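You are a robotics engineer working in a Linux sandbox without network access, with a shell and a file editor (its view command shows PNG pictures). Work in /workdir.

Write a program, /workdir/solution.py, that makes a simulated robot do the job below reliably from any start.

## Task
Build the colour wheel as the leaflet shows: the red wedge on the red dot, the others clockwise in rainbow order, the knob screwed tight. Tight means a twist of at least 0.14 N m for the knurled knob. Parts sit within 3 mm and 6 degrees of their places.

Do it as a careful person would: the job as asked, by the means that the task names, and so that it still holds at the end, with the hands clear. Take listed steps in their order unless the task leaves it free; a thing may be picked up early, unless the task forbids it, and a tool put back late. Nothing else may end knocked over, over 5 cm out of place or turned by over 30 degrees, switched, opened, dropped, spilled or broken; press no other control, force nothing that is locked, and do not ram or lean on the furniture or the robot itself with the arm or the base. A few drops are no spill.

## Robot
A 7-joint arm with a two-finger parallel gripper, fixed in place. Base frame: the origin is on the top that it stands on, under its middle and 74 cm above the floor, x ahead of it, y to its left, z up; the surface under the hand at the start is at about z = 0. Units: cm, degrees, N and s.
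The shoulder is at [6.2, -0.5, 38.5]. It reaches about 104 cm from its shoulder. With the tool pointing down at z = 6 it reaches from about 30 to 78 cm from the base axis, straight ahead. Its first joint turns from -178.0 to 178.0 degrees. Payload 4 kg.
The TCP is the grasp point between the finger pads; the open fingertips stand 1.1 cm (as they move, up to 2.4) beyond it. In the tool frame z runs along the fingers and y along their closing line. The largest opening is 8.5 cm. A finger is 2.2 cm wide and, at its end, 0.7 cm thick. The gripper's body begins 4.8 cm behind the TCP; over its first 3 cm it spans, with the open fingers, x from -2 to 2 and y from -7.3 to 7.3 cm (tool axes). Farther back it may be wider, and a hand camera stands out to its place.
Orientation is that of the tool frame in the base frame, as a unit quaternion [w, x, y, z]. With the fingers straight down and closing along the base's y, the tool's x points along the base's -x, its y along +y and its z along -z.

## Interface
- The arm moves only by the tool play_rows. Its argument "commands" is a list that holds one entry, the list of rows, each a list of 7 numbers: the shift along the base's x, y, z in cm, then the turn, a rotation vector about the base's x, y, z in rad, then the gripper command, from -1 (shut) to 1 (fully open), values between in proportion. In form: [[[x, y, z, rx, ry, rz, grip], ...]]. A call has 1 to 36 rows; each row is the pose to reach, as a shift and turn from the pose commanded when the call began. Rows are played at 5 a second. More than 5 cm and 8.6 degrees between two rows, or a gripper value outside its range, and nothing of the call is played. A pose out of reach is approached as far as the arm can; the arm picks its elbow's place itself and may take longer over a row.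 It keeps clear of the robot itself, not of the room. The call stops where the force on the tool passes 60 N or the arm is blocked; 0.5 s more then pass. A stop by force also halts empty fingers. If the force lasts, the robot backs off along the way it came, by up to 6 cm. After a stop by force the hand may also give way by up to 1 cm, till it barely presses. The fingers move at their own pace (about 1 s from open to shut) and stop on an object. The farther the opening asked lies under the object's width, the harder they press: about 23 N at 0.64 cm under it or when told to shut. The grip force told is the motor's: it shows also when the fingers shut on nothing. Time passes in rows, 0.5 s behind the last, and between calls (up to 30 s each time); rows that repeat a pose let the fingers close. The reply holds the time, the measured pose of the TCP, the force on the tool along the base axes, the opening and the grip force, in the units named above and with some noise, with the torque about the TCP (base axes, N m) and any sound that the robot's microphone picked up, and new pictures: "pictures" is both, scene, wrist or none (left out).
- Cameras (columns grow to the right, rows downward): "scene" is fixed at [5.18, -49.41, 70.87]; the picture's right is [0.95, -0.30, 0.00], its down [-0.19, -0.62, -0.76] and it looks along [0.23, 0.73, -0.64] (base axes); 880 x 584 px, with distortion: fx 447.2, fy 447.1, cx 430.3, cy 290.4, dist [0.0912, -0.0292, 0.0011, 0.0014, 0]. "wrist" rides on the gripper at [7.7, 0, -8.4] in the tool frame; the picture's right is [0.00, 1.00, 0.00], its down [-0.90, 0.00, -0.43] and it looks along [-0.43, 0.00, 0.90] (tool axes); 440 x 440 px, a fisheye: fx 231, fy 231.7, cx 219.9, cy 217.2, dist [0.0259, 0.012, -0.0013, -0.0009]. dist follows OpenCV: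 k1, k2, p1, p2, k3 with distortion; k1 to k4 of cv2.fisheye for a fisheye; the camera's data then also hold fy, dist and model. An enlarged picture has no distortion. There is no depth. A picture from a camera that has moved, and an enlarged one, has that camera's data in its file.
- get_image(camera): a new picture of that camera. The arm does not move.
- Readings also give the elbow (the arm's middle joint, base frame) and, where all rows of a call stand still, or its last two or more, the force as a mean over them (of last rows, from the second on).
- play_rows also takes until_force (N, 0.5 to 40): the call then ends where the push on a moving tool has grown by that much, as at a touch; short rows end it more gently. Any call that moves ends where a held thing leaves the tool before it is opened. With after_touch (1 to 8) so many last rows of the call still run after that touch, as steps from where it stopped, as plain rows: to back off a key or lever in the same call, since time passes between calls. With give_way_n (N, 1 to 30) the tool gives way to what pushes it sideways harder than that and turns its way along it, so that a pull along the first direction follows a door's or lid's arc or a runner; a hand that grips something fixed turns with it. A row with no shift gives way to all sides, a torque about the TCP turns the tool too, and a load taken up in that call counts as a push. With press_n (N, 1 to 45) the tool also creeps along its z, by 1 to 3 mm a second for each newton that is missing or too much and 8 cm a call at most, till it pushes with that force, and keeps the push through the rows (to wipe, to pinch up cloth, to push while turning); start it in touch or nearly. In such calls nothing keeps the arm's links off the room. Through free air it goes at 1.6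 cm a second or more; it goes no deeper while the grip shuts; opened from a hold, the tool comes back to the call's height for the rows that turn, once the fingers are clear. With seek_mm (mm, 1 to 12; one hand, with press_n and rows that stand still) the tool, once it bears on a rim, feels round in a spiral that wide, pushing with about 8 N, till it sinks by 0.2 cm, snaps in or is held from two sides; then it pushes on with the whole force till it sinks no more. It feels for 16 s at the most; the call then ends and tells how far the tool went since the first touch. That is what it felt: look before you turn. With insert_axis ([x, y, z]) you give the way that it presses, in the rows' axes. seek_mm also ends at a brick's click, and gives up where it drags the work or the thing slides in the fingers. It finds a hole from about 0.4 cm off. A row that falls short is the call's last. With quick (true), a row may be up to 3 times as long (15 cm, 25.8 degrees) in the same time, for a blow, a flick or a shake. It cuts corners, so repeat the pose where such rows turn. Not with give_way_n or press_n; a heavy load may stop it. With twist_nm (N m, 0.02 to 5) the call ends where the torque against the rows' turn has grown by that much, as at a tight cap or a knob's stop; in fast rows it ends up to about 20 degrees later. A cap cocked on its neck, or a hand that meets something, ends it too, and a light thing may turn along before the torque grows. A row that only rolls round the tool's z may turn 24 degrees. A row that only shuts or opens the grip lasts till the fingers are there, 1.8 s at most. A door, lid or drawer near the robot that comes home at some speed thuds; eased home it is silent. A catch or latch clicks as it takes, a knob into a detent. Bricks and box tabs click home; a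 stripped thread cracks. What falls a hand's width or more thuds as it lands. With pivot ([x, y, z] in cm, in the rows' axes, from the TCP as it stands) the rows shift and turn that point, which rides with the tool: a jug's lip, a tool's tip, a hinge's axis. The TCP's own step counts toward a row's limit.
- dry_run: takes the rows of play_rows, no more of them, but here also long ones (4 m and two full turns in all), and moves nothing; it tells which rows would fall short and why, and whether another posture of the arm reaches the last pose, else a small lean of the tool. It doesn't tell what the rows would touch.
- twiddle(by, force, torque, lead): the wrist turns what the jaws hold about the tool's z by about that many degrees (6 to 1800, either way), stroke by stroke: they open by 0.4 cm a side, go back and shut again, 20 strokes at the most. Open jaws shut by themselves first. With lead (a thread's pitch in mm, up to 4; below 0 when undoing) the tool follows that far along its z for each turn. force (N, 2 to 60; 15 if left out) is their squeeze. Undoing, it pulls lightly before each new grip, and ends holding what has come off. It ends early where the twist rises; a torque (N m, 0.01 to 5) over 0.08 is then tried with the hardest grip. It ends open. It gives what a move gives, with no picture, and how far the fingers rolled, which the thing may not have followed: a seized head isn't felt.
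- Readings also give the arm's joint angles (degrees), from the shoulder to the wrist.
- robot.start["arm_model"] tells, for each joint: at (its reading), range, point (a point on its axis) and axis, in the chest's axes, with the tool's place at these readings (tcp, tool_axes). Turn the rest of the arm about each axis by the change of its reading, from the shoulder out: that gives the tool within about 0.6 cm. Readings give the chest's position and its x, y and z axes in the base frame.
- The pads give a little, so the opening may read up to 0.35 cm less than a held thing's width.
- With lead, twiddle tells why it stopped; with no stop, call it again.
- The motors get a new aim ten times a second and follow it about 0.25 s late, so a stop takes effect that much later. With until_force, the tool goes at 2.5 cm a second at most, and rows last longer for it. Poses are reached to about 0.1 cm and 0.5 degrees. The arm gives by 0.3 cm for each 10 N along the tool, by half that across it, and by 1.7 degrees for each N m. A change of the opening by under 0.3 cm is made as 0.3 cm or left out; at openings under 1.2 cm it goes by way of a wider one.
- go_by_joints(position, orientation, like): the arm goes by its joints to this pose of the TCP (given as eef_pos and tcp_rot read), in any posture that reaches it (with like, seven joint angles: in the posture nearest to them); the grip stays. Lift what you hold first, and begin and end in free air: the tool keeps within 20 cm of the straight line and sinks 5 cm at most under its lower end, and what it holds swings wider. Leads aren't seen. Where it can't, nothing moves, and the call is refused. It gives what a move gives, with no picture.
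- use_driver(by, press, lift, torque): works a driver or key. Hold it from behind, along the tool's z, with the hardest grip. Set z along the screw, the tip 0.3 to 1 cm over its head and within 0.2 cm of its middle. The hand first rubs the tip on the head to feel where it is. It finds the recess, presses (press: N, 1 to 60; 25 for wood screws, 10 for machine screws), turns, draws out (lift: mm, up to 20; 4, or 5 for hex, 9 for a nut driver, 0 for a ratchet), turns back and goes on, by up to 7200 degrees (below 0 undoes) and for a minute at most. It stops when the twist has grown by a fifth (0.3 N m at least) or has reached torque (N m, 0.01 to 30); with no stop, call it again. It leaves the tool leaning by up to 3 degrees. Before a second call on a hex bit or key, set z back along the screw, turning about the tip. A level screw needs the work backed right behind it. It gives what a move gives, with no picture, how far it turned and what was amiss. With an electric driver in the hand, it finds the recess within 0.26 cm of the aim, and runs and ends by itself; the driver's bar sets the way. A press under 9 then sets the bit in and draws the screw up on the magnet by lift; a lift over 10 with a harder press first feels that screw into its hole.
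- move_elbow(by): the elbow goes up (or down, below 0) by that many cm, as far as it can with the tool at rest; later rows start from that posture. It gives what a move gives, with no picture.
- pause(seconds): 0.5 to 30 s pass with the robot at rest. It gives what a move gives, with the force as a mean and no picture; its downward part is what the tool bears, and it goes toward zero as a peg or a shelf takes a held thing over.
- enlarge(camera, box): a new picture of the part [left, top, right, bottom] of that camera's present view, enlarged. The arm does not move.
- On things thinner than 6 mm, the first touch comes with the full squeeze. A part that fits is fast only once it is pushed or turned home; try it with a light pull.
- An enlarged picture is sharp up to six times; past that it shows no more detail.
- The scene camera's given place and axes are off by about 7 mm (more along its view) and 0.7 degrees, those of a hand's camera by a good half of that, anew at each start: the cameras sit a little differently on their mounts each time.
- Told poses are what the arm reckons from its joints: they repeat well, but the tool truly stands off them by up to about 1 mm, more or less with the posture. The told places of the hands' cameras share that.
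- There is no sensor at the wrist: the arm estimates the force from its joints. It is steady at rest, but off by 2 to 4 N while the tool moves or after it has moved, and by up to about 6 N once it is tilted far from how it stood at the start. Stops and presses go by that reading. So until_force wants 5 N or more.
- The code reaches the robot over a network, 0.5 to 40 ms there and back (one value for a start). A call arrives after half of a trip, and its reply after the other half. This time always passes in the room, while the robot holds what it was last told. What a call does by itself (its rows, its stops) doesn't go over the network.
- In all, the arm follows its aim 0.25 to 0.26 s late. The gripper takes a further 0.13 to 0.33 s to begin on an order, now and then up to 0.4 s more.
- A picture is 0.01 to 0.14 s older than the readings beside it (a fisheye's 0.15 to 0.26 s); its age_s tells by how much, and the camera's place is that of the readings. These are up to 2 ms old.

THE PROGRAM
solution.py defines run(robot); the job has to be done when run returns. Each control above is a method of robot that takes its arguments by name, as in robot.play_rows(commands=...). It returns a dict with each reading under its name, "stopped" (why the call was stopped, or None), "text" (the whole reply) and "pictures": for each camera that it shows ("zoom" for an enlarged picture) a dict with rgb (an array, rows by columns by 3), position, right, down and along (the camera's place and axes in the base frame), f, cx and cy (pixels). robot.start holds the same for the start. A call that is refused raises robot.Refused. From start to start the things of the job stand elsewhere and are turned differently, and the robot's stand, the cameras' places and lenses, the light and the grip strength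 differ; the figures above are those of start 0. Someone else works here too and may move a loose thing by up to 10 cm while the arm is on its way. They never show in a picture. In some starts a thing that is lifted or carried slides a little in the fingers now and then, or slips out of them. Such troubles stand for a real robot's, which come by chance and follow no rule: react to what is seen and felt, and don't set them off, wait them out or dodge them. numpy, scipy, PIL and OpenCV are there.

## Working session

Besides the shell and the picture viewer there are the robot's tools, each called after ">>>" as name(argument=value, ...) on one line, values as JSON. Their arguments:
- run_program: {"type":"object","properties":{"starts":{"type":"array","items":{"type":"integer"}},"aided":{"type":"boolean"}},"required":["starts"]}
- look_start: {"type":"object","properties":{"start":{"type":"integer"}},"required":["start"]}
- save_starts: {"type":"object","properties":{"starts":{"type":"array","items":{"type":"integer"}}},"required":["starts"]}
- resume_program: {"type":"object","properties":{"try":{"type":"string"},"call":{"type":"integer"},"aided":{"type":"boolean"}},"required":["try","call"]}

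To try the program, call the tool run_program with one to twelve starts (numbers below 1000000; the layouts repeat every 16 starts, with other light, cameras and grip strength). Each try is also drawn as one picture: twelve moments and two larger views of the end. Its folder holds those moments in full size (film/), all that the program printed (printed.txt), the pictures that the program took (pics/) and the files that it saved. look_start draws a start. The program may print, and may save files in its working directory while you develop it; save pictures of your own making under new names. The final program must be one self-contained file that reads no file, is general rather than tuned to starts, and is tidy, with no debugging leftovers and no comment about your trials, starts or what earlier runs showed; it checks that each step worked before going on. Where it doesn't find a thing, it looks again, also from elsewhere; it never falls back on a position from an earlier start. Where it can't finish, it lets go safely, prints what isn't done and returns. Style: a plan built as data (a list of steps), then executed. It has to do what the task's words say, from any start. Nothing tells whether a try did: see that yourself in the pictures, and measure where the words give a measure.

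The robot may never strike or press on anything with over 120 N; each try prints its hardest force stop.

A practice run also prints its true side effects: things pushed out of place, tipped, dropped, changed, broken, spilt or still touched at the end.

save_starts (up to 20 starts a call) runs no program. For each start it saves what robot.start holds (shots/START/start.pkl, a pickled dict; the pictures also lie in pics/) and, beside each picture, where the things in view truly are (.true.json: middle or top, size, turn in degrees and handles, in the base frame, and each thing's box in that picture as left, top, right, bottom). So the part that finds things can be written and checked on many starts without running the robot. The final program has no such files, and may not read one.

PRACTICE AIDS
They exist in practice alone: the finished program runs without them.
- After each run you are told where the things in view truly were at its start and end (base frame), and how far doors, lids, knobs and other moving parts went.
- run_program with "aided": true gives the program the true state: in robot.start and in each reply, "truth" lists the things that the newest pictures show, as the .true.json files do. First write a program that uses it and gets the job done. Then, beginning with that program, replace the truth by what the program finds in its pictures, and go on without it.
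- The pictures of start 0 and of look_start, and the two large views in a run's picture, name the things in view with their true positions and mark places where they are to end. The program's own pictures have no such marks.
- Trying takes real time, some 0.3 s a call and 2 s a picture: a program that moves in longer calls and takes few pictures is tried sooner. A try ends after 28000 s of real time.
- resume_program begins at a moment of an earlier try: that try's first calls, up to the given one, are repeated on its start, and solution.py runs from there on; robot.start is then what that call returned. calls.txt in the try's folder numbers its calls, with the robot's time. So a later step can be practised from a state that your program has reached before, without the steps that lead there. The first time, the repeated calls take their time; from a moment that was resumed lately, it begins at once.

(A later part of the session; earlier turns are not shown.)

```bash
cd /workdir/dev; cat p6_scout.py p3_parts.py
```

```text
# ---------------------------------------------------------------- looking for things

# Places in the bench frame: where the things are laid out, and where else to look for one.
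STAND_AREA, WEDGE_AREA, WHEEL_AREA = (-26, -3, 2.2), (-1, 0, 2.2), (-52, -4, 2.2)
SEARCH_AREAS = (STAND_AREA, WEDGE_AREA, WHEEL_AREA, (-15, -22, 2.2), (-42, -26, 2.2), (-66, -22, 2.2), (-25, 14, 2.2))
ON_WHEEL = SEATS["wheel"].pose[2, 3] + WHEEL_TOP
MOUNTING_ERROR = (0.25, 0.25, 0.6, 0.45, 0.45, 0.45)
CLEAR_MATCH, FAIR_MATCH = 0.42, 0.3


class Scout:
    """Keeps the map of the bench up to date."""

    def __init__(self, arm):
        self.arm, self.eyes, self.bench = arm, Eyes(arm), None

    def look(self, point, radius, count=2, reach=21, slope=-0.33):
        """Pictures of the point's surroundings from different sides, taken with the hand empty."""
        self.arm.grip(WIDEST)
        views = []
        for _ in range(count + 5):
            tool, joints = viewpoint(self.arm, self.eyes, self.bench, point, reach, slope, [view.eye for view in views])
            with suppress(Refusal):
                self.arm.travel(tool, joints, self.bench.airspace(), hand_balls(WIDEST))
                views.append(self.eyes.close_up(drum(radius, -1, 1.5) + point))
            if len(views) == count:
                return views
        raise Trouble("the arm finds no way to a viewpoint")

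    def overlook(self, middle):
        return self.look(middle, 20, reach=34, slope=-0.14)

    def picture_of(self, name):
        return self.eyes.close_up(placed(self.bench.parts[name], drum(extent(name) + 1, -1, 2)))

    def map_bench(self):
        """Finds the two boards in wide views, rolling the hand for more of them if need be."""
        views, start = [self.eyes.scene()], self.arm.aim
        for roll in (0, 70, -70):
            if roll:
                self.arm.slide(start @ about(Z, roll))
            views.append(self.eyes.wide())
            frame, score = find_bench(views)
            if score > 0.3:
                self.bench = Bench(frame)
                return
        self.arm.slide(start)
        raise Trouble("the boards were not found")

    def calibrate(self):
        """Finds the stand, and corrects the camera's mounting until views of it from three sides agree."""
        for place in self.leads("stand"):
            for _ in range(3):
                views = self.look(place * [1, 1, 0] + 2 * Z, 9, count=3, reach=26)
                guesses = [identify("stand", [view], place, self.bench, *LIES["stand"][0])[0] for view in views]
                frame, match, remount = refine(SHAPES["stand"], at(*np.mean(guesses, axis=0)[:3, 3]), views,
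                                               (1, 1, 0.03, 0.1, 0.1, 0.01), self.bench.fixtures(),
                                               reaches=(0.8, 0.5, 0.3, 0.15, 0, 0), remount=MOUNTING_ERROR)
                if match < CLEAR_MATCH:
                    break
                self.eyes.mounting = nudged(self.eyes.mounting, remount)
                place = frame[:3, 3]
                if np.linalg.norm(remount[:3]) < 0.15:
                    self.bench.update("stand", grounded("stand", frame))
                    return
        raise Trouble("the stand was not found")

    def survey(self, area, names):
        """Notes where the named props and loose parts are in an area of the bench."""
        bench = self.bench
        middle = placed(bench.frame, area)
        views = self.overlook(middle)
        for name in names:
            if name in PROPS:
                frame, match, _ = locate_prop(name, views, bench.frame @ PROPS[name][0])
                if name == "wedge board" and match > CLEAR_MATCH:
                    bench.anchor(frame)
                if match > FAIR_MATCH:
                    bench.props[name] = frame
                continue
            places = [place for place in spot(name, views, middle, bench) if np.linalg.norm(place - middle) < 23]
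            fits = [identify(name, views, place, bench, *LIES[name][0]) for place in places[:3]]
            frame, match = max(fits, key=lambda fit: fit[1], default=(None, 0))
            if match > FAIR_MATCH:
                bench.update(name, grounded(name, frame))

    def survey_around(self, name):
        """Notes anew where the loose parts near this one are."""
        bench = self.bench
        if name in bench.parts:
            near = [other for other, frame in bench.parts.items()
                    if other not in bench.fitted and distance(frame, bench.parts[name]) < 20]
            with suppress(Trouble):
                self.survey(placed(inverse(bench.frame), [*bench.parts[name][:2, 3], 2.2]), near)

    def leads(self, name):
        """Places to look for the part: where it last was, then those that wide views suggest."""
        bench = self.bench
        middles = list(placed(bench.frame, SEARCH_AREAS))
        if name in bench.parts:
            last = bench.parts[name][:3, 3]
            yield last
            middles = sorted([np.r_[last[:2], 2.2], *middles], key=lambda middle: np.linalg.norm(middle - last))
        for middle in middles:
            try:
                views = self.overlook(middle)
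            except Trouble:
                continue
            places = [] if name == "wheel" and name in bench.fitted else spot(name, views, middle, bench)[:3]
            if "wheel" in bench.fitted:
                high = spot(name, views, np.r_[middle[:2], ON_WHEEL + (name != "wheel") * 1.6], bench)
                axle, span = bench.parts["wheel"][:3, 3], 16 if name == "wheel" else 8
                places = [place for place in high if np.linalg.norm(place - axle) < span][:2] + places
            yield from places

    def examine(self, name, place):
        """Measures the part's pose if it is near the place. Gives the views, or None if it isn't there."""
        bench = self.bench
        try:
            views = self.look(place, extent(name) + 1.8, reach=19 + extent(name) / 2)
        except Trouble:
            return None
        if name in bench.fitted:
            return views if self.follow(name, views, place) else None
        grounds = (0,) if name in DARK else (ON_WHEEL - 1, ON_WHEEL + 1) if place[2] > ON_WHEEL else (0, 2)
        for ground, (attitudes, heights) in product(grounds, LIES[name]):
            frame, match = identify(name, views, place, bench, attitudes, np.add(heights, ground))
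            if match > CLEAR_MATCH:
                bench.update(name, grounded(name, frame))
                return views
        return None

    def follow(self, name, views, place):
        """Measures the stand or the wheel on it, with all that it carries. Gives whether the views show it."""
        bench = self.bench
        before = bench.parts[name]
        found, _ = identify(name, views, place, bench, yaws(3 if name == "wheel" else 360), (before[2, 3],) * 2)
        for guess in (found, before):
            bench.update(name, guess)
            try:
                self.track(name, views, CLEAR_MATCH)
                return True
            except Trouble:
                bench.update(name, before)
        return False

    def find(self, name):
        for place in self.leads(name):
            if views := self.examine(name, place):
                return views
        raise Trouble(f"the {name} was not found")

    def track(self, name, views, least=FAIR_MATCH):
        """Corrects the pose of a part that should be all but where it was last seen."""
        bench = self.bench
        before, (shape, others) = bench.parts[name], looks(name, bench)
        tilt, turn = {"stand": (0.1, 0.01), "bush": (0.5, 0.01), "knob": (0.5, 0.01)}.get(name, (0.7, 3))
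        spread = 0.3, 0.3, 0.1 if name in bench.fitted else 0.03, tilt, tilt, turn
        frames = [before @ about(Z, turn * steps) for steps in (0, 1, -1, 2, -2)]
        frame, match, _ = search(shape, frames, grid((-0.4, 0.4), (-0.4, 0.4), (0, 0), 0.2), 0.3,
                                 views, spread, others, before, keep=2)
        if match < least or distance(frame, before) > 0.7 or not in_colour(name, frame, views, others):
            raise Trouble(f"the {name} is no longer where it was")
        bench.update(name, frame)

    def seen_in_seat(self, name, views):
        """Whether the views show the part in its seat, or screwed down from there."""
        bench = self.bench
        seat, travel, others = bench.seat(name), SEATS[name].travel, bench.solids([name])
        if name == "wheel":
            frame, match = identify(name, views, seat[:3, 3], bench, LIES[name][0][0], (seat[2, 3],) * 2)
        else:
            side, tilt = (0.15, 5) if name in COLOURS else (0.05, 1)
            spread, shifts = (side, side, 0.3, tilt, tilt, 3), grid((0, 0), (0, 0), (-0.9 - travel, 0.9), 0.15)
            nearest = refine(SHAPES[name], seat, views, spread, others, reaches=(0.15, 0.08, 0, 0))
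            frame, match, _ = better(nearest, search(SHAPES[name], [seat], shifts, 0.3, views, spread, others))
        seat = shifted(seat, -np.clip(seat[2, 3] - frame[2, 3], 0, travel) * Z)
        seated = (match > FAIR_MATCH and distance(frame, seat) < 0.3 and angle(frame[:3, 2], seat[:3, 2]) < 5
                  and in_colour(name, frame, views, others))
        if seated:
            bench.parts[name] = frame if name == "wheel" else seat
        return seated


# ---------------------------------------------------------------- the parts

COLOURS = ("red", "orange", "yellow", "green", "teal", "blue", "purple")
DARK = ("stand", "wheel")
SECTOR = 360 / len(COLOURS)
POCKET_RADIUS = 5.15
POCKET_FLOOR, WHEEL_TOP, HUB_TOP = 0.4, 1.2, 2.6
CONE_TOP, SPINDLE_TOP = 3.05, 9.3


def sector(inner, outer, inset, z):
    """The outline of a wedge or a pocket, about the wheel's axis."""
    half = np.radians(SECTOR / 2)
    heel = (inner, inner * np.tan(half) - inset / np.cos(half))
    arc = np.linspace(-1, 1, 9) * (half - np.arcsin(inset / outer))
    flat = np.vstack([(heel[0], -heel[1]), np.c_[np.cos(arc), np.sin(arc)] * outer, heel])
    return np.c_[flat, np.full(len(flat), z)]


WEDGE = np.vstack([sector(3.0 + bevel, 7.3 - bevel, 0.23 + bevel, z)
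                   for bevel, z in ((0.15, -1), (0, -0.85), (0, 0.85), (0.15, 1))]) - POCKET_RADIUS * X
STAND = np.vstack([drum(6.5, 0, 1.2, 72), ring(6.1, 1.6, 72)])
SOLIDS = {
    "stand": [STAND, drum(1.7, 1.6, CONE_TOP), drum(0.4, CONE_TOP, SPINDLE_TOP)],
    "bush": [drum(1.0, -1.25, 1.25)],
    "wheel": [drum(7.8, 0, WHEEL_TOP, 72), drum(1.05, WHEEL_TOP, HUB_TOP)],
    "knob": [drum(1.6, -0.5, 1), drum(0.9, -1, -0.5)],
    **{colour: [WEDGE] for colour in COLOURS},
}
SCREW_TRAVEL, THREAD_PITCH_MM = 0.75, 1.25

# Where a part goes: the part that carries it, its pose there, how far above that pose it enters,
# and how far it is then screwed down.
Seat = namedtuple("Seat", "base pose entry travel", defaults=[0.0])
SEATS = {
    "bush": Seat("stand", at(z=CONE_TOP + 1.25), SPINDLE_TOP - CONE_TOP),
    "wheel": Seat("stand", at(z=CONE_TOP + 2.5), SPINDLE_TOP - CONE_TOP - 2.5),
    **{colour: Seat("wheel", about(Z, -SECTOR * pocket) @ at(POCKET_RADIUS, 0, POCKET_FLOOR + 1),
                    WHEEL_TOP - POCKET_FLOOR) for pocket, colour in enumerate(COLOURS)},
    "knob": Seat("wheel", at(z=HUB_TOP + 1 + SCREW_TRAVEL), 0.4, SCREW_TRAVEL),
}

# The things that parts lie on or next to: their usual place in the bench frame, and their outlines.
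PROPS = {
    "wedge board": (at(0, 0), [rectangle(23, 26, z) for z in (0, BOARD_TOP)]),
    "wheel board": (at(-50, 0), [rectangle(19, 26, z) for z in (0, BOARD_TOP)]),
    "tub": (at(24, 8), [rectangle(18, 28, 7, 3)]),
}
BOARDS = ("wedge board", "wheel board")
TUB = np.vstack([rectangle(18.4, 28.4, z, 3) for z in (0, 7.2)])
LOOSE_THINGS = block((-200, 200), (-200, 200), (0, SPINDLE_TOP))
CRUISE = SPINDLE_TOP + 2.5


def extent(name):
    return float(np.abs(SOLIDS[name][0]).max())


class Bench:
    """What is known of the workplace: where each thing was last seen, and which parts are fitted."""

    def __init__(self, frame):
        self.parts = {}
        self.fitted = ["stand"]
        self.anchor(frame)

    def anchor(self, frame):
        self.frame = frame
        self.props = {name: frame @ place for name, (place, _) in PROPS.items()}

    def group(self, name):
        """The parts that move together with this one."""
        return self.fitted if name in self.fitted else [name]

    def update(self, name, frame):
        change = frame @ inverse(self.parts.setdefault(name, frame))
        for member in self.group(name):
            self.parts[member] = change @ self.parts[member]

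    def seat(self, name):
        frame = self.parts[SEATS[name].base] @ SEATS[name].pose
        return frame if name in COLOURS else with_axis(frame, Z)

    def travel_left(self, name):
        """How far a fitted part has yet to be screwed down."""
        return SEATS[name].travel - (self.seat(name)[2, 3] - self.parts[name][2, 3])

    def fixtures(self):
        return ([(np.eye(4), points) for points in MOUNT] + [(self.props["tub"], TUB)]
                + [(self.frame, points) for points in FURNITURE.values()])

    def boards(self):
        return [(self.props[name], np.vstack(PROPS[name][1])) for name in BOARDS]

    def solids(self, without=()):
        """The fixtures and the parts: all that can hide something."""
        return self.fixtures() + [(frame, points) for name, frame in self.parts.items() if name not in without
                                  for points in SOLIDS[name]]

    def obstacles(self, without=()):
        return Obstacles(self.solids(without) + self.boards())

    def airspace(self):
        """What the hand travels clear of: the fixtures, and any place where a loose thing may stand by now."""
        return Obstacles(self.fixtures() + [(np.eye(4), LOOSE_THINGS)])

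    def taken(self, point, name):
        """Whether something that may be mistaken for the part is known to be at this point."""
        unlike = () if name in DARK else DARK
        return (Obstacles(self.solids([*self.group(name), *unlike])).distances(point[None])[0] < 0.05
                or Obstacles(self.fixtures()).distances(point[None])[0] < 0.7)

    def free_spot(self, name, near):
        """A level place with room for the part and the hand, at an easy reach and close to a point."""
        radius = extent(name) + 1.5
        things, boards = Obstacles(self.solids([name])), Obstacles(self.boards())
        best = None
        for point in placed(self.frame, block(np.arange(-62, 10, 2), np.arange(-22, 10, 2), (0,))):
            under = set(boards.distances(point + ring(radius, BOARD_TOP / 2, 12)) < 0)
            room = things.distances(point + [Z, 7 * Z]).min() - radius
            if len(under) == 1 and room > 0:
                cost = (max(0, 7 - room) + max(0, abs(np.linalg.norm((point - SHOULDER)[:2]) - 48) - 6) / 2
                        + np.linalg.norm(point - near) / 15)
                if best is None or cost < best[0]:
                    best = cost, point + BOARD_TOP * under.pop() * Z
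        if best is None:
            raise Trouble(f"no room to set the {name} down")
        return best[1]


def viewpoint(arm, eyes, bench, point, reach, slope, others):
    """A tool pose and posture from which the hand's camera sees the point from about reach cm, at this
    slope to the tool's axis, along a line that differs from those to the other eye points."""
    heading = about(Z, bearing(point - SHOULDER))
    balls, airspace, screens = hand_balls(arm.opening), bench.airspace(), Obstacles(bench.fixtures())
    options = []
    for lean, bank, yaw in product((0, 15, -15, 30, -30, 45, -45, 60), (0, 22, -22), yaws(30)):
        tool = heading @ about(Y, lean) @ about(X, bank) @ yaw @ DOWN
        effort = abs(lean) / 20 + abs(bank) / 12 + np.linalg.norm(turn_between(arm.tool, tool)) / 2
        for side in (0, 0.3, -0.3):
            sight = tool[:3, :3] @ unit(np.array([slope, side, 1]))
            slant, apart = angle(sight, -Z), min((angle(sight, point - other) for other in others), default=90)
            if slant < 65 and apart > 14:
                cost = effort + abs(side) + max(0, slant - 30) / 10 + max(0, 30 - apart) / 2
                options += [(cost + 4 * (farther - 1), tool, point - reach * farther * sight)
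                            for farther in (1, 1.15, 1.35, 1.7)]
    best = None
    for cost, tool, eye in sorted(options, key=lambda option: option[0]):
        if best is not None and cost > best[0] - 0.3:
            break
        tool = shifted(tool, eye - tool[:3, :3] @ eyes.mounting[:3, 3])
        line = np.c_[np.linspace(point + 5 * unit(eye - point), eye, 12), np.full(12, 0.7)]
        if airspace.gap(balls, tool) > CLEARANCE and screens.gap(line) > 0 and not arm.is_barred(tool):
            found = posture([tool], airspace, arm.joints)
            if found and (best is None or cost + found[1] < best[0]):
                best = cost + found[1], tool, found[0]
    if best is None:
        raise Trouble("no viewpoint within reach")
    return best[1:]
```

```bash
cd /workdir/dev; cat p7_hands.py
```

```text
# ---------------------------------------------------------------- choosing a grasp

# A pinch closes about a frame on the part, at one of the yaws, with the fingertips one of the depths beyond it.
Pinch = namedtuple("Pinch", "frame width yaws rolls depths")
ALL_ROUND = range(0, 360, 15)
WEDGE_PINCHES = [Pinch(at(), 4.3, (90, -90), (0, 5, -5, 10, -10), (0, -0.25, -0.45)),
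                 *[Pinch(at(0.37, -0.56 * side) @ about(Z, side * SECTOR / 2), 5.33, (0, 180), (0, 6, -6),
                         (0.3, 0, -0.3)) for side in (1, -1)],
                 Pinch(about(X, 90), 2.0, (0, 180), (0, 12, -12), (0, -0.6))]
PINCHES = {
    "bush": [Pinch(at(), 2.0, ALL_ROUND, (0,), (0.6, 0.2, -0.2)), Pinch(about(X, 90), 2.5, (0, 180), (0,), (0.5, 0))],
    "wheel": [Pinch(at(z=1.9), 2.1, ALL_ROUND, (0,), (0.45, 0.25, 0.05))],
    "knob": [Pinch(at(z=0.25), 3.2, ALL_ROUND, (0,), (0.7, 0.35, 0)),
             Pinch(at(z=-0.4) @ about(X, 180), 3.2, ALL_ROUND, (0,), (0.65, 0.35)),
             *[Pinch(about(X, turn), 2.0, (0, 180), (0,), (0.9, 0.4)) for turn in (90, -90)]],
    **{colour: WEDGE_PINCHES for colour in COLOURS},
}
PITCHES = (0, *[sign * pitch for pitch in (7, 14, 21, 28, 36, 45, 55, 70, 90) for sign in (1, -1)])
RELEASE = 0.8
REST_TILTS = 0, 40, 90, 180
SHOVE = 4.0
# The arm shares a roll of the hand among its joints, so the elbow swings along with a stroke (degrees).
STROKE, ELBOW_SWING = 90, 24
STROKE_FALL = THREAD_PITCH_MM / 10 * STROKE / 360
# Twists (N m) at which the knob counts as seated, and as tight with some margin.
SNUG, TIGHT = 0.12, 0.22

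# The tool's pose on the part as the fingers close, and once they have squared the part between them.
Grasp = namedtuple("Grasp", "cost part tool hold width opening")
# A straight way down to a tool pose, from a hover pose at cruising height.
Descent = namedtuple("Descent", "cost tool hover joints")


def load_balls(name, hold):
    """Balls in the tool frame that mark out the part in the hand."""
    points = placed(inverse(hold), np.vstack(SOLIDS[name])[::3])
    return np.c_[points, np.zeros(len(points))]


def descent(bench, obstacles, tool, hand, load, ways, near, least_gap=0.12):
    """The handiest descent along one of the ways, or None."""
    gap = obstacles.gap(hand, tool)
    if gap < least_gap:
        return None
    balls, best = np.vstack([hand, load]), None
    for way in ways:
        length = max(CRUISE - lowest(balls, tool), 2.5) / way[2]
        path = [shifted(tool, rise * way) for rise in np.linspace(length, 0, 9)]
        found = posture(path[::4], obstacles, near)
        if found and bench.airspace().gap(balls, path[0]) > 1:
            least = min(obstacles.gap(hand, step) for step in path)
            cost = found[1] + 4 * max(0, 0.45 - least)
            if least >= least_gap and (best is None or cost < best.cost):
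                best = Descent(cost, tool, path[0], found[0])
    return best


def from_aloft(goals, grasp):
    """The tool's poses with the held part at the goals, as far as the hand does not point upward there."""
    return [tool for tool in np.array(goals) @ grasp.hold if tool[2, 2] < 0.1]


def deliveries(bench, name, grasp, goals, near, least_gap=0.12):
    """The descents that bring the held part to one of the goals."""
    obstacles, hand, load = bench.obstacles([name]), hand_balls(grasp.width + RELEASE), load_balls(name, grasp.hold)
    for tool in from_aloft(goals, grasp):
        if way := descent(bench, obstacles, tool, hand, load, [Z], near, least_gap):
            yield way


def either_way_up(name, frame):
    """The frames that describe the part as it lies: the wedges and the bush are alike on both faces."""
    return [frame, frame @ about(X, 180)] if name in TINTS else [frame]


def grasps(name, frame):
    """All ways to take the part from above or aslant, with how awkward each is."""
    for part, pinch in product(either_way_up(name, frame), PINCHES[name]):
        for yaw, pitch, roll in product(pinch.yaws, PITCHES, pinch.rolls):
            square = pinch.frame @ about(Z, yaw) @ DOWN @ about(Y, pitch)
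            tilt = angle((part @ square)[:3, 2], -Z)
            if tilt < 60:
                for (shallow, depth), spare in product(enumerate(pinch.depths), (1.8, 1.1)):
                    back = at(z=depth - fingertip(pinch.width))
                    cost = abs(pitch) / 10 + abs(roll) / 3 + max(0, tilt - 25) / 10 + shallow + (spare < 1.5)
                    yield Grasp(cost, part, square @ about(X, roll) @ back, square @ back,
                                pinch.width, pinch.width + spare)


def choose_grasp(bench, name, goals, near, failed):
    """The best grasp that also lets the part be put at one of the goals, with its descent; or None.

    Grasps like those that have failed come last."""
    obstacles, best, count = bench.obstacles(), None, 0

    def awkward(grasp):
        return grasp.cost + 4 * sum(alike(grasp.part @ grasp.tool, other, 1.5) for other in failed)

    options = [(awkward(grasp), grasp) for grasp in grasps(name, bench.parts[name]) if from_aloft(goals, grasp)]
    for cost, grasp in sorted(options, key=lambda option: option[0]):
        if best is not None and (cost > best[0] - 0.8 or count > 60):
            break
        tool = grasp.part @ grasp.tool
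        hand = hand_balls(grasp.opening) + [0, 0, fingertip(grasp.width) - fingertip(grasp.opening), 0]
        ways = unit(Z - tool[2, 1] * tool[:3, 1]), -tool[:3, 2]
        way = descent(bench, obstacles, tool, hand, load_balls(name, grasp.hold), ways, near)
        count += way is not None and best is not None
        is_better = way and (best is None or cost + way.cost < best[0])
        if is_better and any(deliveries(bench, name, grasp, goals, way.joints)):
            best = cost + way.cost, grasp, way
    return best and best[1:]


def seats(bench, name):
    return [bench.seat(name) @ yaw for yaw in yaws(360 if name in COLOURS else 30)]


def rests(bench, name, tilt, drop=0.0):
    """Poses in which the part, righted to this tilt at least, is on a free spot or a little above it."""
    spot, poses = bench.free_spot(name, bench.parts[name][:3, 3]), []
    rolls = yaws(30 if name == "knob" and tilt else 360)
    for frame in either_way_up(name, bench.parts[name]):
        upright = with_axis(pose(frame[:3, :3]), Z)
        attitude = about(unit(np.cross(Z, frame[:3, 2])), min(tilt, angle(frame[:3, 2], Z))) @ upright
        height = drop - placed(attitude, np.vstack(SOLIDS[name]))[:, 2].min()
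        poses += [shifted(yaw @ attitude @ roll, spot + height * Z) for yaw, roll in product(yaws(30), rolls)]
    return poses


def shoves(bench, name):
    """All ways to push the part along with the shut fingers: how awkward each is, the tool's pose and its shift."""
    outline, others = placed(bench.parts[name], SOLIDS[name][0]), bench.obstacles([name])
    middle, floor = outline.mean(0), outline[:, 2].min()
    wanted = (bench.free_spot(name, middle) - middle) * [1, 1, 0]
    for way in ring(1, 0, 16):
        if min(others.distances(outline + 0.25 * Z + step * way).min() for step in np.linspace(1, SHOVE, 4)) > 0:
            behind = middle - way * (((middle - outline) @ way).max() + 1.6)
            for lean, yaw, height in product(leans((0, 20, 40, 55), 8), yaws(45), (0.7, 1.6)):
                tool = at(*behind[:2], floor + height) @ lean @ yaw @ DOWN @ at(z=-fingertip(0))
                yield angle(way, wanted) / 45 + angle(lean[:3, 2], Z) / 20 + height, tool, (SHOVE + 0.8) * way


def choose_shove(bench, name, near):
    """The best push towards an open spot for a part that the fingers can't get round: its descent and shift."""
    obstacles, others, hand = bench.obstacles(), bench.obstacles([name]), hand_balls(0)
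    for _, tool, shift in sorted(shoves(bench, name), key=lambda shove: shove[0]):
        path = [shifted(tool, share * shift) for share in np.linspace(0, 1, 5)]
        if all(others.gap(hand, step) > 0.2 for step in path):
            way = descent(bench, obstacles, tool, hand, hand[:0], [Z], near)
            if way and posture(path, others, way.joints):
                return way, shift
    raise Trouble(f"the fingers can't get at the {name}")


# ---------------------------------------------------------------- handling

class Hand:
    """Takes parts, carries them and puts them down."""

    def __init__(self, arm, scout):
        self.arm, self.scout = arm, scout
        self.name = self.grasp = None
        self.failed = []

    @property
    def bench(self):
        return self.scout.bench

    def balls(self):
        hand = hand_balls(self.grasp.width if self.name else self.arm.opening)
        return np.vstack([hand, load_balls(self.name, self.grasp.hold)]) if self.name else hand

    def hover(self, way):
        self.arm.travel(way.hover, way.joints, self.bench.airspace(), self.balls())

    def handiest(self, ways):
        """The cheapest of the descents, or None. Those that the robot has refused before come last."""
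        return min(ways, key=lambda way: (self.arm.is_barred(way.hover), way.cost), default=None)

    def rise(self):
        """Goes straight up to cruising height."""
        height = CRUISE - lowest(self.balls(), self.arm.aim)
        if height > 1:
            self.arm.move(shifted(self.arm.aim, height * Z), 0.7)

    def holds(self):
        """Whether a part still is between the fingers. Notes where it is by now, or where it fell."""
        if self.name and self.arm.width < 0.8:
            self.bench.parts[self.name], self.name = at(*self.arm.tool[:2, 3], 1.2), None
        if self.name:
            self.bench.parts[self.name] = self.arm.tool @ inverse(self.grasp.hold)
        return self.name is not None

    def check_hold(self):
        if not self.holds():
            raise Trouble("the part slipped from the fingers")

    def pick(self, name, grasp, way):
        arm, bench = self.arm, self.bench
        self.failed.append(way.tool)
        self.hover(way)
        arm.grip(grasp.opening)
        bench.parts[name] = grasp.part
        self.scout.track(name, [self.scout.picture_of(name)])
        tool = bench.parts[name] @ grasp.tool
        back = way.hover[:3, 3] - way.tool[:3, 3]
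        if not arm.can_slide(tool):
            raise Trouble(f"the {name} is out of reach this way")
        arm.settle(shifted(tool, back))
        touched = (arm.slide(shifted(arm.aim, 2 * unit(back) - back), 0.5, until_force=9)
                   or arm.slide(shifted(arm.aim, -2 * unit(back)), 0.2, until_force=7))
        if not touched or distance(arm.tool, tool) < 0.25:
            arm.grip(0)
        if arm.opening or abs(arm.width - grasp.width + 0.08) > 0.35:
            arm.grip(grasp.opening)
            arm.move(shifted(tool, back), 0.7)
            raise Trouble(f"the fingers {'met something' if touched else 'closed badly'} at the {name}")
        self.failed.pop()
        missed = inverse(tool) @ arm.tool
        self.name, self.grasp = name, grasp._replace(hold=grasp.hold @ at(missed[0, 3], 0, missed[2, 3]))
        arm.slide(shifted(tool, back), 0.7)
        self.check_hold()

    def shove(self, name, way, shift):
        """Pushes the part along, and goes back the way it came."""
        arm = self.arm
        arm.grip(0)
        self.hover(way)
        if not arm.lower(way.hover[2, 3] - way.tool[2, 3], 0.4, force=8):
            arm.slide(shifted(way.tool, shift), 0.25, until_force=8)
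            self.bench.parts[name] = shifted(self.bench.parts[name], 0.8 * (arm.tool - way.tool)[:3, 3])
            arm.move(way.tool, 0.5)
        arm.move(way.hover, 0.7)

    def regard_held(self):
        """Measures how the part sits in the fingers; it may have slid along them or turned between them."""
        self.check_hold()
        name, arm = self.name, self.arm
        frame, match, _ = between_fingers(name, self.scout.picture_of(name), self.bench.parts[name])
        if match < FAIR_MATCH:
            raise Trouble(f"the {name} can't be made out in the fingers")
        self.grasp = self.grasp._replace(hold=inverse(frame) @ arm.tool)
        self.check_hold()

    def regard_base(self):
        """Measures the part that is to carry the held one, stepping aside if that one hides it."""
        arm, bench, eyes, name = self.arm, self.bench, self.scout.eyes, self.name
        base, start = SEATS[name].base, arm.aim
        aside = unit(-start[:3, 0] * [1, 1, 0])

        def merit(step):
            tool = shifted(start, step * aside)
            if step and not (posture([start, tool], bench.airspace(), arm.joints)
                             and bench.airspace().gap(self.balls(), tool) > 1):
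                return -np.inf
            held = [(tool @ inverse(self.grasp.hold), points) for points in SOLIDS[name]]
            view = View(eyes.lens.picture, tool @ eyes.mounting)
            seen = SHAPES[base].visible(bench.parts[base], view, Obstacles(hand_solids(tool, arm.width) + held))[0]
            return len(seen) - 4 * step

        step = max((0, 6, 9, 12, 15, 18) if name == "wheel" else (0,), key=merit)
        if step:
            arm.slide(shifted(start, step * aside))
            self.check_hold()
        self.scout.track(base, [self.scout.picture_of(base)], CLEAR_MATCH)
        if step:
            arm.slide(start)
            self.regard_held()

    def squared(self, goal):
        """The tool's pose that puts the held part at the goal, at the yaw that it has now."""
        held = with_axis(self.arm.tool @ inverse(self.grasp.hold), goal[:3, 2])
        return pose(held[:3, :3], goal[:3, 3]) @ self.grasp.hold

    def line_up(self):
        """Brings the held part over its seat and measures both. Gives the tool's pose at the seat."""
        name = self.name
        for _ in range(4):
            goals = seats(self.bench, name)
            way = self.handiest(deliveries(self.bench, name, self.grasp, goals, self.arm.joints, least_gap=-0.05))
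            if way is None:
                break
            self.hover(way)
            self.regard_held()
            self.regard_base()
            seat = self.bench.seat(name)
            tool = seat @ self.grasp.hold if name in COLOURS else self.squared(seat)
            if distance(tool, way.tool) < 0.5 and np.linalg.norm(turn_between(tool, way.tool)) < 0.09:
                return tool
        raise Trouble(f"the {name} sits too badly in the fingers to be fitted")

    def sink(self, tool, entry, feel):
        """Lowers the held part from over its seat. Gives whether it came to rest in it."""
        arm = self.arm
        height = arm.tool[2, 3] - tool[2, 3]
        arm.settle(shifted(tool, height * Z))
        if arm.lower(height - entry - 0.5, 0.4, force=8):
            return False
        arm.settle(shifted(tool, (entry + 0.5) * Z))
        touched = arm.lower(1.0, 0.1)
        if touched and feel and arm.tool[2, 3] - tool[2, 3] > entry / 2:
            arm.call("play_rows", commands=arm.rows([np.zeros(6)] * 2), press_n=8, seek_mm=4, insert_axis=[0, 0, -1])
        elif not touched:
            touched = arm.lower(entry + 0.1, 0.2)
        return bool(touched) and arm.width > 0.8 and abs(arm.tool[2, 3] - tool[2, 3]) < min(0.4, entry * 0.55)

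    def release(self, back=0.0):
        """Opens the fingers, draws them back by that much along their length, and rises."""
        self.check_hold()
        self.name = None
        self.arm.grip(self.grasp.width + RELEASE)
        if back:
            self.arm.slide(self.arm.aim @ at(z=-back), 0.4)
        self.rise()

    def insert(self):
        name = self.name
        for feel in (False, False, True, True):
            if self.sink(self.line_up(), SEATS[name].entry, feel):
                self.release()
                return
            self.check_hold()
            self.rise()
        raise Trouble(f"the {name} did not go into its seat")

    def set_down(self):
        """Puts the held part on a free spot: upright if the grasp allows, else as near to that as it can."""
        name, arm, bench = self.name, self.arm, self.bench
        self.check_hold()
        for tilt, drop in product(REST_TILTS, (0, 0.5, 1.2)):
            if way := self.handiest(deliveries(bench, name, self.grasp, rests(bench, name, tilt, drop), arm.joints)):
                break
        else:
            raise Trouble(f"the {name} can't be set down")
        self.hover(way)
        self.check_hold()
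        if not arm.lower(way.hover[2, 3] - way.tool[2, 3] - 1.5, 0.5, force=8):
            arm.lower(2.2, 0.15)
        self.release(back=2.5)

    def set_down_below(self):
        """Lowers the held part onto whatever is under it."""
        self.arm.lower(lowest(self.balls(), self.arm.tool) + 1, 0.25)
        self.release(back=2.5)

    def clear(self):
        """Gets empty and up to cruising height."""
        for put in (self.set_down, self.set_down, self.set_down_below):
            try:
                self.holds()
                self.rise()
                if self.holds():
                    put()
                return
            except Trouble as trouble:
                print(f"While clearing the hand: {trouble}")
        self.name = None
        with suppress(Trouble):
            self.arm.grip(WIDEST)

    def reach_for_knob(self):
        """Sets the open fingers round the knob on the spindle, in a posture with room for a stroke."""
        arm, bench, pinch = self.arm, self.bench, PINCHES["knob"][0]
        hold = pinch.frame @ DOWN @ at(z=0.55 - fingertip(pinch.width))
        obstacles, hand = bench.obstacles(["knob"]), hand_balls(pinch.width + 1.8)
        shares, options = np.linspace(0, 1.2, 5), []
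        for yaw in yaws(30):
            tool = bench.parts["knob"] @ yaw @ hold
            hover = shifted(tool, (CRUISE + 0.5 - lowest(hand, tool)) * Z)
            path = [hover] + [tool @ about(Z, STROKE * share) for share in shares]
            found = posture(path, obstacles, arm.joints, np.r_[0, ELBOW_SWING * shares])
            if found and min(obstacles.gap(hand, step) for step in path) > 0.2:
                options.append(Descent(found[1], tool, hover, found[0]))
        if (way := self.handiest(options)) is None:
            raise Trouble("there is no room to turn the knob")
        self.hover(way)
        arm.grip(pinch.width + 1.2)
        self.scout.track("wheel", [self.scout.picture_of("wheel")])
        tool = pose(way.tool[:3, :3], (bench.parts["knob"] @ hold)[:3, 3])
        arm.settle(shifted(tool, way.hover[:3, 3] - way.tool[:3, 3]))
        if arm.lower(arm.tool[2, 3] - tool[2, 3], 0.2):
            raise Trouble("the fingers met something at the knob")
        arm.settle(tool)

    def stroke(self, hold, **limits):
        """Turns the knob by one stroke and follows it down its thread. Gives whether the twist rose to the torque."""
        arm, bench = self.arm, self.bench
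        arm.move(bench.parts["knob"] @ hold, 2.8)
        stopped = arm.call("twiddle", by=STROKE, lead=THREAD_PITCH_MM, **limits)
        arm.opening = arm.width
        if stopped and "twist" not in stopped:
            raise Trouble(f"turning the knob was stopped: {stopped}")
        bench.parts["knob"] = shifted(bench.parts["knob"], -np.clip(bench.travel_left("knob"), 0, STROKE_FALL) * Z)
        return bool(stopped)

    def screw_knob(self):
        """Runs the knob down with a light grip until it seats, then tightens it."""
        self.reach_for_knob()
        hold = inverse(self.bench.parts["knob"]) @ self.arm.aim
        try:
            if not any(self.stroke(hold, force=15, torque=SNUG) for _ in range(int(1.6 * SCREW_TRAVEL / STROKE_FALL))):
                raise Trouble("the knob does not come home")
            if not any(self.stroke(hold, force=40, torque=TIGHT) for _ in range(2)):
                raise Trouble("the knob does not take the twist")
        finally:
            self.arm.grip(PINCHES["knob"][0].width + 2)
        self.rise()
```

```bash
cd /workdir/dev; cat p1_core.py
```

```text
"""Builds the colour wheel: bush, wheel, seven wedges and the knob go onto the spindle stand.

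Lengths are in cm. A pose is a 4 x 4 matrix. A part's own frame has z along its axis and the origin
at its middle; a wedge's x points to its arc and the wheel's x to its red dots.
"""
from collections import namedtuple
from contextlib import suppress
from copy import copy
from functools import lru_cache
from itertools import product

import cv2
import numpy as np
from numpy.linalg import inv as inverse
from scipy.spatial.transform import Rotation

X, Y, Z = np.eye(3)


class Trouble(Exception):
    """A step did not work out; the text says why."""


class Refusal(Trouble):
    """The robot refused a call and did not move."""


# ---------------------------------------------------------------- poses

def pose(rotation=None, position=(0, 0, 0)):
    result = np.eye(4)
    if rotation is not None:
        result[:3, :3] = rotation
    result[:3, 3] = position
    return result


def at(x=0.0, y=0.0, z=0.0):
    return pose(None, (x, y, z))


def about(axis, degrees):
    return pose(Rotation.from_rotvec(np.radians(degrees) * np.asarray(axis, float)).as_matrix())


def shifted(frame, shift):
    return pose(frame[:3, :3], frame[:3, 3] + shift)


def nudged(frame, step):
    """The frame shifted by step[:3] and turned by step[3:] (rad), both in its own axes."""
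    return frame @ pose(cv2.Rodrigues(np.array(step[3:6], float))[0], step[:3])


def placed(frame, points):
    return np.asarray(points) @ frame[:3, :3].T + frame[:3, 3]


def unit(vectors):
    return vectors / (np.linalg.norm(vectors, axis=-1, keepdims=True) + 1e-12)


def angle(a, b):
    return float(np.degrees(np.arccos(np.clip(unit(a) @ unit(b), -1, 1))))


def bearing(vector):
    return float(np.degrees(np.arctan2(vector[1], vector[0])))


def distance(a, b):
    return float(np.linalg.norm(a[:3, 3] - b[:3, 3]))


def turn_between(a, b):
    """The rotation vector, in base axes, that takes frame a's axes to frame b's."""
    return Rotation.from_matrix(b[:3, :3] @ a[:3, :3].T).as_rotvec()


def alike(a, b, span):
    """Whether two poses lie within the span and point much the same way."""
    return distance(a, b) < span and np.linalg.norm(turn_between(a, b)) < 0.3


def with_axis(frame, axis):
    """The frame turned the short way until its z lies along the axis."""
    swing = about(unit(np.cross(frame[:3, 2], axis) + 1e-7 * frame[:3, 0]), angle(frame[:3, 2], axis))
    return pose(swing[:3, :3] @ frame[:3, :3], frame[:3, 3])


def ring(radius, z, count=48, x=0.0):
    turn = np.arange(count) * 2 * np.pi / count
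    return np.c_[x + radius * np.cos(turn), radius * np.sin(turn), np.full(count, z)]


def drum(radius, low, high, count=48):
    return np.vstack([ring(radius, low, count), ring(radius, high, count)])


def block(xs, ys, zs):
    return np.array(list(product(xs, ys, zs)), float)


def rectangle(width, length, z, rounding=0.0):
    half = width / 2 - rounding, length / 2 - rounding, 0
    corners = np.array([(1, 1, 0), (-1, 1, 0), (-1, -1, 0), (1, -1, 0)]) * half
    arc = np.arange(5 if rounding else 1)
    return np.vstack([corner + ring(rounding, z, 16)[(arc + 4 * number) % 16] for number, corner in enumerate(corners)])


def yaws(step):
    return [about(Z, yaw) for yaw in np.arange(0, 360, step)]


def lowest(balls, frame):
    """The height of the lowest point of balls (x, y, z, radius) that ride with the frame."""
    return float((placed(frame, balls[:, :3])[:, 2] - balls[:, 3]).min())


# ---------------------------------------------------------------- the robot's build

SHOULDER = np.array([6.0, 0.0, 38.5])
UPPER_ARM, FOREARM, WRIST_TO_TCP = 42.08, 31.43, 30.96
JOINT_LOW = np.array([-168, -115, -165, 12, -160, -111, -160])
JOINT_HIGH = np.array([168, 115, 165, 142, 160, 111, 160])
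SWIVELS = (0, 15, -15, 30, -30, 45, -45, 60, -60)
DRAWN_IN = np.array([np.nan, 8, 0, 122, 0, 50, np.nan])
CLEARANCE = 1.5
WIDEST = 8.5
DOWN = pose(np.diag([-1.0, 1.0, -1.0]))


def fingertip(width):
    """How far the fingertips stand beyond the TCP at this opening."""
    return float(np.sqrt(5.715 ** 2 - (width / 2 - 0.47) ** 2) - 3.25)


def hand_balls(width):
    """Balls (x, y, z, radius in the tool frame) that cover the hand at this opening."""
    half, tip = width / 2, fingertip(width)
    knuckle, crank = np.array([half + 2.2, tip - 5.0]), np.array([6.2, -6.4 - 0.3 * width])
    side = [(x, half + 0.36, tip - 0.36, 0.36) for x in (-0.76, 0, 0.76)]
    side += [(x, half + 0.63, tip - back, 0.63) for x in (-0.5, 0.5) for back in (1.3, 2.2, 3.1)]
    side += [(x, half + 0.8, tip - 4.6, 0.95) for x in (-1.0, 1.0)]
    side += [(x, *spot, 0.95) for x in (-0.6, 0.6) for spot in np.linspace(knuckle, crank, 4)]
    side += [(0, 1.3, -6.8, 2.0), (0, 2.5, -9.0, 2.2), (6.0, 3.0, -15.3, 2.3)]
    middle = [(0, 0, z, 4.0) for z in (-12.5, -16, -20, -24)]
    middle += [(-4, 0, -9.8, 2.1), (-4, 0, -11.3, 2.1), (5.3, 0, -11.5, 1.2), (8.3, 0, -10, 2.2),
               (6, 0, -15.3, 2.3)]
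    return np.vstack([side, np.array(side) * [1, -1, 1, 1], middle])


def spin(degrees, first, second):
    result = np.eye(3)
    cos, sin = np.cos(np.radians(degrees)), np.sin(np.radians(degrees))
    result[[first, second, first, second], [first, second, second, first]] = cos, cos, -sin, sin
    return result


def forward(joints):
    """The tool's pose at these joint angles, and balls that cover the arm."""
    upper = spin(joints[0], 0, 1) @ spin(joints[1], 2, 0)
    fore = upper @ spin(-joints[2], 0, 1) @ spin(joints[3], 2, 0)
    tool = fore @ spin(-joints[4], 0, 1) @ spin(joints[5], 2, 0) @ spin(180 - joints[6], 0, 1)
    elbow = SHOULDER + UPPER_ARM * upper[:, 2]
    wrist = elbow + FOREARM * fore[:, 2]
    spots = np.vstack([np.linspace(SHOULDER, elbow, 9)[5:], np.linspace(elbow, wrist, 9)[1:]])
    radii = [5, 5, 5.5, 6.5, 5.5, 5, 5, 5, 5, 5, 5, 5.5]
    return pose(tool, wrist + WRIST_TO_TCP * tool[:, 2]), np.c_[spots, radii]


def backward(tool, swivel, flipped=False):
    """Joint angles that reach the pose with the third joint at swivel, or None."""
    wrist = tool[:3, 3] - WRIST_TO_TCP * tool[:3, 2] - SHOULDER
    cos = (wrist @ wrist - UPPER_ARM ** 2 - FOREARM ** 2) / (2 * UPPER_ARM * FOREARM)
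    if abs(cos) > 1:
        return None
    bend = np.degrees(np.arccos(cos))
    fore = spin(-swivel, 0, 1) @ spin(bend, 2, 0)
    reach = UPPER_ARM * Z + FOREARM * fore[:, 2]
    if np.hypot(*wrist[:2]) <= abs(reach[1]):
        return None
    out = np.sqrt(wrist[:2] @ wrist[:2] - reach[1] ** 2)
    heading = bearing(wrist) - bearing((out, reach[1]))
    lean = bearing((wrist[2], out)) - bearing((reach[2], reach[0]))
    rest = (spin(heading, 0, 1) @ spin(lean, 2, 0) @ fore).T @ tool[:3, :3] @ spin(180, 0, 1)
    roll, pitch, twist = -bearing(rest[:, 2]), angle(rest[:, 2], Z), -bearing(rest[2] * [-1, 1, 0])
    if flipped:
        roll, pitch, twist = roll + 180, -pitch, twist + 180
    joints = (np.array([heading, lean, swivel, bend, roll, pitch, twist]) + 180) % 360 - 180
    return joints if np.all((joints >= JOINT_LOW) & (joints <= JOINT_HIGH)) else None


# ---------------------------------------------------------------- what is in the way

FACETS = unit(np.vstack([ring(1, -1, 28), ring(1, 0, 28), ring(1, 1, 28), Z, -Z]))
BOARD_TOP = 1.2
MOUNT = [block((-9, 12.6), (-14, 22.8), (7.0, 10.3)), drum(11.8, 0, 8), drum(5.5, 8, 40) + [6, 0, 0],
         drum(5.5, 8, 12) + [-6, 18.5, 0], drum(4, 8, 120) + [-6, 18.5, 0]]
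# The bench frame has its origin under the middle of the wedge board and y towards the wall.
FURNITURE = {
    "cabinet": block((-90, 36), (7, 40), (56.5, 130)),
    "back wall": block((-90, 90), (35, 60), (0, 130)),
    "side wall": block((-110, -82), (-90, 40), (0, 130)),
    "cloth": block((-85, -67), (1, 28), (0, 7.5)),
    "leaflet": np.vstack([block((-51, -2), (14.5, 38), (0, 1)), block((-51, -2), (33, 38), (28,))]),
}


class Obstacles:
    """Convex solids, each kept as the planes that enclose it."""

    def __init__(self, solids):
        normals = [FACETS @ frame[:3, :3].T for frame, _ in solids]
        self.limits = np.array([(placed(frame, points) @ facets.T).max(0)
                                for (frame, points), facets in zip(solids, normals)])
        self.normals = np.vstack(normals)

    def distances(self, points):
        """For each point, how far it lies outside the nearest solid."""
        return ((points @ self.normals.T).reshape(len(points), *self.limits.shape) - self.limits).max(2).min(1)

    def gap(self, balls, frame=None):
        """The least distance from the balls to a solid or to the bench top."""
        middles = balls[:, :3] if frame is None else placed(frame, balls[:, :3])
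        return float((np.minimum(self.distances(middles), middles[:, 2]) - balls[:, 3]).min())

    def hide(self, points, eye, margin=0.0):
        """For each point, whether a solid grown by the margin lies between it and the eye."""
        start = (points @ self.normals.T).reshape(len(points), *self.limits.shape) - self.limits - margin
        end = (self.normals @ eye).reshape(self.limits.shape) - self.limits - margin
        share = start / np.where(start == end, 1e-9, start - end)
        enter = np.where(start > 0, np.where(end > 0, np.inf, share), 0).max(2)
        leave = np.where((start <= 0) & (end > 0), share, 1).min(2)
        return (enter < leave).any(1)


def posture(path, obstacles, near, swings=0):
    """The handiest joint angles from which the arm can follow the path, and their cost; or None.

    swings tells how far the third joint has moved at each pose of the path."""
    best = None
    for swivel in SWIVELS:
        if best is not None and abs(swivel) / 10 > best[1]:
            break
        for flipped in (False, True):
            chain = [backward(tool, third, flipped) for tool, third in zip(path, np.full(len(path), swivel) + swings)]
            if any(joints is None for joints in chain):
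                continue
            if len(chain) > 1 and np.abs(np.diff(chain, axis=0)).max() > 40:
                continue
            gap = min(obstacles.gap(forward(joints)[1]) for joints in chain)
            margin = np.minimum(chain - JOINT_LOW, JOINT_HIGH - chain).min()
            cost = (abs(swivel) / 10 + max(0, 3 - gap) + max(0, 10 - margin) / 5
                    + max(0, 15 - np.abs(chain)[:, 5].min()) / 5
                    + max(0, abs(chain[0][4]) - 70) / 20 + np.abs(chain[0] - near).max() / 90)
            if gap > 0.3 and (best is None or cost < best[1]):
                best = chain[0], cost
    return best


def find_route(start, end, gap, random):
    """Postures from start to end with free air between them; gap tells a posture's distance from obstacles.

    A tree of free moves grows from either end, towards a drawn-in posture, until the two meet."""

    def is_free(a, b):
        least = min(CLEARANCE, gap(a) - 0.1, gap(b) - 0.1)
        way = np.linspace(a, b, int(np.abs(b - a).max() / 2) + 3)
        return all(gap(angles) >= least for angles in random.permutation(way))

    def shortened(route):
        if len(route) < 2:
            return route
        reach = next((count for count in range(len(route) - 1, 1, -1) if is_free(route[0], route[count])), 1)
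        return route[:1] + shortened(route[reach:])

    def taut(route):
        for _, stop in product(range(40), range(1, len(route) - 1)):
            before, via, after = route[stop - 1:stop + 2]
            closer = via + random.random() * random.random(7) * ((before + after) / 2 - via)
            if gap(closer) >= min(CLEARANCE + 0.3, gap(via)) and is_free(before, closer) and is_free(closer, after):
                route[stop] = closer
        return shortened(route)

    if is_free(start, end):
        return [start, end]
    trees = [[start]], [[end]]
    for number in range(6000):
        tree, other = trees[number % 2], trees[1 - number % 2]
        stem = tree[random.integers(len(tree))]
        aim = np.where(np.isnan(DRAWN_IN), start + random.random() * (end - start), DRAWN_IN)
        aim += random.normal(size=7) * min(10 + number / 5, 60)
        via = np.clip(stem[-1] + random.random() ** 2 * (aim - stem[-1]), JOINT_LOW, JOINT_HIGH)
        is_handy = forward(via)[0][2, 2] < -0.2 and abs(via[2]) < 75
        if is_handy and gap(via) >= min(CLEARANCE + 0.3, gap(stem[-1])) and is_free(stem[-1], via):
            tree.append(stem + [via])
            nearest = min(other, key=lambda branch: np.abs(branch[-1] - via)[:6].sum())
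            if is_free(via, nearest[-1]):
                route = tree[-1] + nearest[::-1]
                return taut(shortened(route[::-1] if number % 2 else route))
    raise Trouble("no free way for the arm")


# ---------------------------------------------------------------- moving

class Arm:
    """The robot's controls in terms of poses: tool is the measured pose, aim the commanded one."""

    def __init__(self, robot):
        self.robot = robot
        self.opening = WIDEST
        self.barred = []
        self.note(robot.start)

    def note(self, reply, aim=None):
        w, x, y, z = reply["tcp_rot"]
        self.tool = pose(Rotation.from_quat([x, y, z, w]).as_matrix(), reply["eef_pos"])
        self.joints = np.array(reply["joint angles"], float)
        self.width = reply["grip_width"]
        reached = aim is not None and not reply["stopped"] and distance(aim, self.tool) < 1
        self.aim = aim if reached else self.tool

    def call(self, control, aim=None, **arguments):
        """Uses a control that moves the arm. Gives the reason if it was stopped."""
        try:
            reply = getattr(self.robot, control)(**arguments)
        except self.robot.Refused as refusal:
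            raise Refusal(f"{control} was refused: {refusal}") from refusal
        if "left the tool" in (reply["stopped"] or ""):
            self.note(self.robot.pause(seconds=1))
            raise Trouble("the part slipped from the fingers")
        self.note(reply, aim)
        return reply["stopped"]

    def rows(self, steps):
        grip = float(np.clip(2 * self.opening / WIDEST - 1, -1, 1))
        return [[[*map(float, step), grip] for step in steps]]

    def way_to(self, target):
        return np.r_[target[:3, 3] - self.aim[:3, 3], turn_between(self.aim, target)]

    def slide(self, target, pace=1.5, **options):
        """Goes straight to the target at pace cm a row. Gives the reason if it was stopped."""
        way = self.way_to(target)
        count = max(np.linalg.norm(way[:3]), 20 * np.linalg.norm(way[3:])) / pace
        count = int(np.clip(np.ceil(count), 1, 35))
        steps = [way * share for share in (*np.arange(1, count + 1) / count, 1)]
        return self.call("play_rows", target, commands=self.rows(steps), **options)

    def move(self, target, pace=1.5):
        """Goes straight to the target through free air."""
        stopped = self.slide(target, pace)
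        if stopped or distance(self.tool, target) > 0.8:
            raise Trouble(f"a move fell short: {stopped or 'out of reach'}")

    def settle(self, target):
        """Goes to a target close by and takes out what is left between it and the measured pose."""
        self.move(target, 0.8)
        for _ in range(2):
            if distance(self.tool, target) > 0.025 or np.linalg.norm(turn_between(self.tool, target)) > 0.004:
                self.move(target @ inverse(self.tool) @ self.aim)

    def lower(self, depth, pace, force=6):
        """Goes down until it touches something, by depth at most. Gives the reason if it was stopped."""
        legs = int(depth / pace / 35) + 1
        for _ in range(legs):
            if stopped := self.slide(shifted(self.aim, -depth / legs * Z), pace, until_force=force):
                return stopped
        return None

    def can_slide(self, target):
        try:
            answer = self.robot.dry_run(commands=self.rows([self.way_to(target)]))
        except self.robot.Refused:
            return False
        return "every row is in reach" in answer["text"]

    def grip(self, opening):
        if opening != self.opening:
            self.opening = opening
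            self.call("play_rows", self.aim, commands=self.rows([np.zeros(6)] * 3))

    def jump(self, target, joints):
        x, y, z, w = Rotation.from_matrix(target[:3, :3]).as_quat()
        if stopped := self.call("go_by_joints", target, position=target[:3, 3].tolist(),
                                orientation=[float(w), float(x), float(y), float(z)], like=joints.tolist()):
            raise Trouble(f"a move fell short: {stopped}")

    def is_barred(self, target):
        """Whether the robot has refused to go to a pose like this one."""
        return any(alike(target, other, 8) for other in self.barred)

    def travel(self, target, joints, obstacles, balls):
        """Goes by its joints to the target, keeping itself and the balls at the tool clear of the obstacles."""

        def gap(angles):
            tool, arm = forward(angles)
            return min(obstacles.gap(balls, tool), obstacles.gap(arm) + 1)

        route = find_route(self.joints, joints, gap, np.random.default_rng(len(self.barred)))
        legs = [angles for a, b in zip(route, route[1:])
                for angles in np.linspace(a, b, int(abs(b[0] - a[0]) / 60) + 2)[1:]]
        while legs:
            try:
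                self.jump(forward(legs[0])[0] if legs[1:] else target, legs[0])
                legs.pop(0)
            except Refusal:
                if np.abs(legs[0] - self.joints).max() < 20:
                    self.barred.append(target)
                    raise
                legs.insert(0, (self.joints + legs[0]) / 2)
```

```bash
cd /workdir; ls; ls tries 2>/dev/null | tail -30; cat dev/h.py dev/tr.sh dev/mk.sh
```

```text
__pycache__
dev
ov.py
pics
runs
shots
solution.py
start0
tr.py
from data import *
def log(run):
    d=sorted(glob.glob(f'/workdir/runs/{run}*/views.pkl'),key=len)[0]; out=[]
    for i,l in enumerate(pickle.load(open(d,'rb'))):
        p=dict(l['pic']); p['rgb']=cv2.imdecode(l['jpg'],1); v=View(p,l['tool']@l['mounting'],l['tool'],l['width']); v.l=l; v.no=i; v.tag=l['tag']
        if l['parts'] is not None:
            b=Bench(l['frame']); b.parts=dict(l['parts']); b.fitted=list(l['fitted']); b.props=dict(l['props']); v.bench=b
        out.append(v)
    return out
def show(V,nos,cols=4,size=400,items=None):
    O=[]
    for n in nos:
        o=draw(V[n],items(V[n]) if items else []); cv2.putText(o,f'{n} {V[n].tag}',(8,36),0,1.3,(255,255,0),3); O.append(o)
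    sheet(O,cols,size)
if __name__=='__main__':
    V=log(sys.argv[1]); nos=[int(a) for a in sys.argv[2].split(',')]; name=sys.argv[3] if len(sys.argv)>3 else None
    show(V,nos,min(4,len(nos)),items=name and (lambda v:[(SHAPES[name],v.bench.parts[name])]))
#!/bin/bash
# tr.sh run from to [width]
sed -n "/$2/,/${3:-NEVER}/p" /workdir/runs/$1/trace.txt | grep -v -e 'track #' -e 'sink #' -e 'regard_held #' -e 'seen_in_seat #' -e '=search' | sed -e 's/the force on the tool changed.*tool got//' -e 's/play_rows //' -e "s/{'until_force': /{uf/" | cut -c1-${4:-170}
#!/bin/bash
cd /workdir/dev; cat p[0-9]_*.py "$@" > ../solution.py; python3 -m py_compile ../solution.py
```

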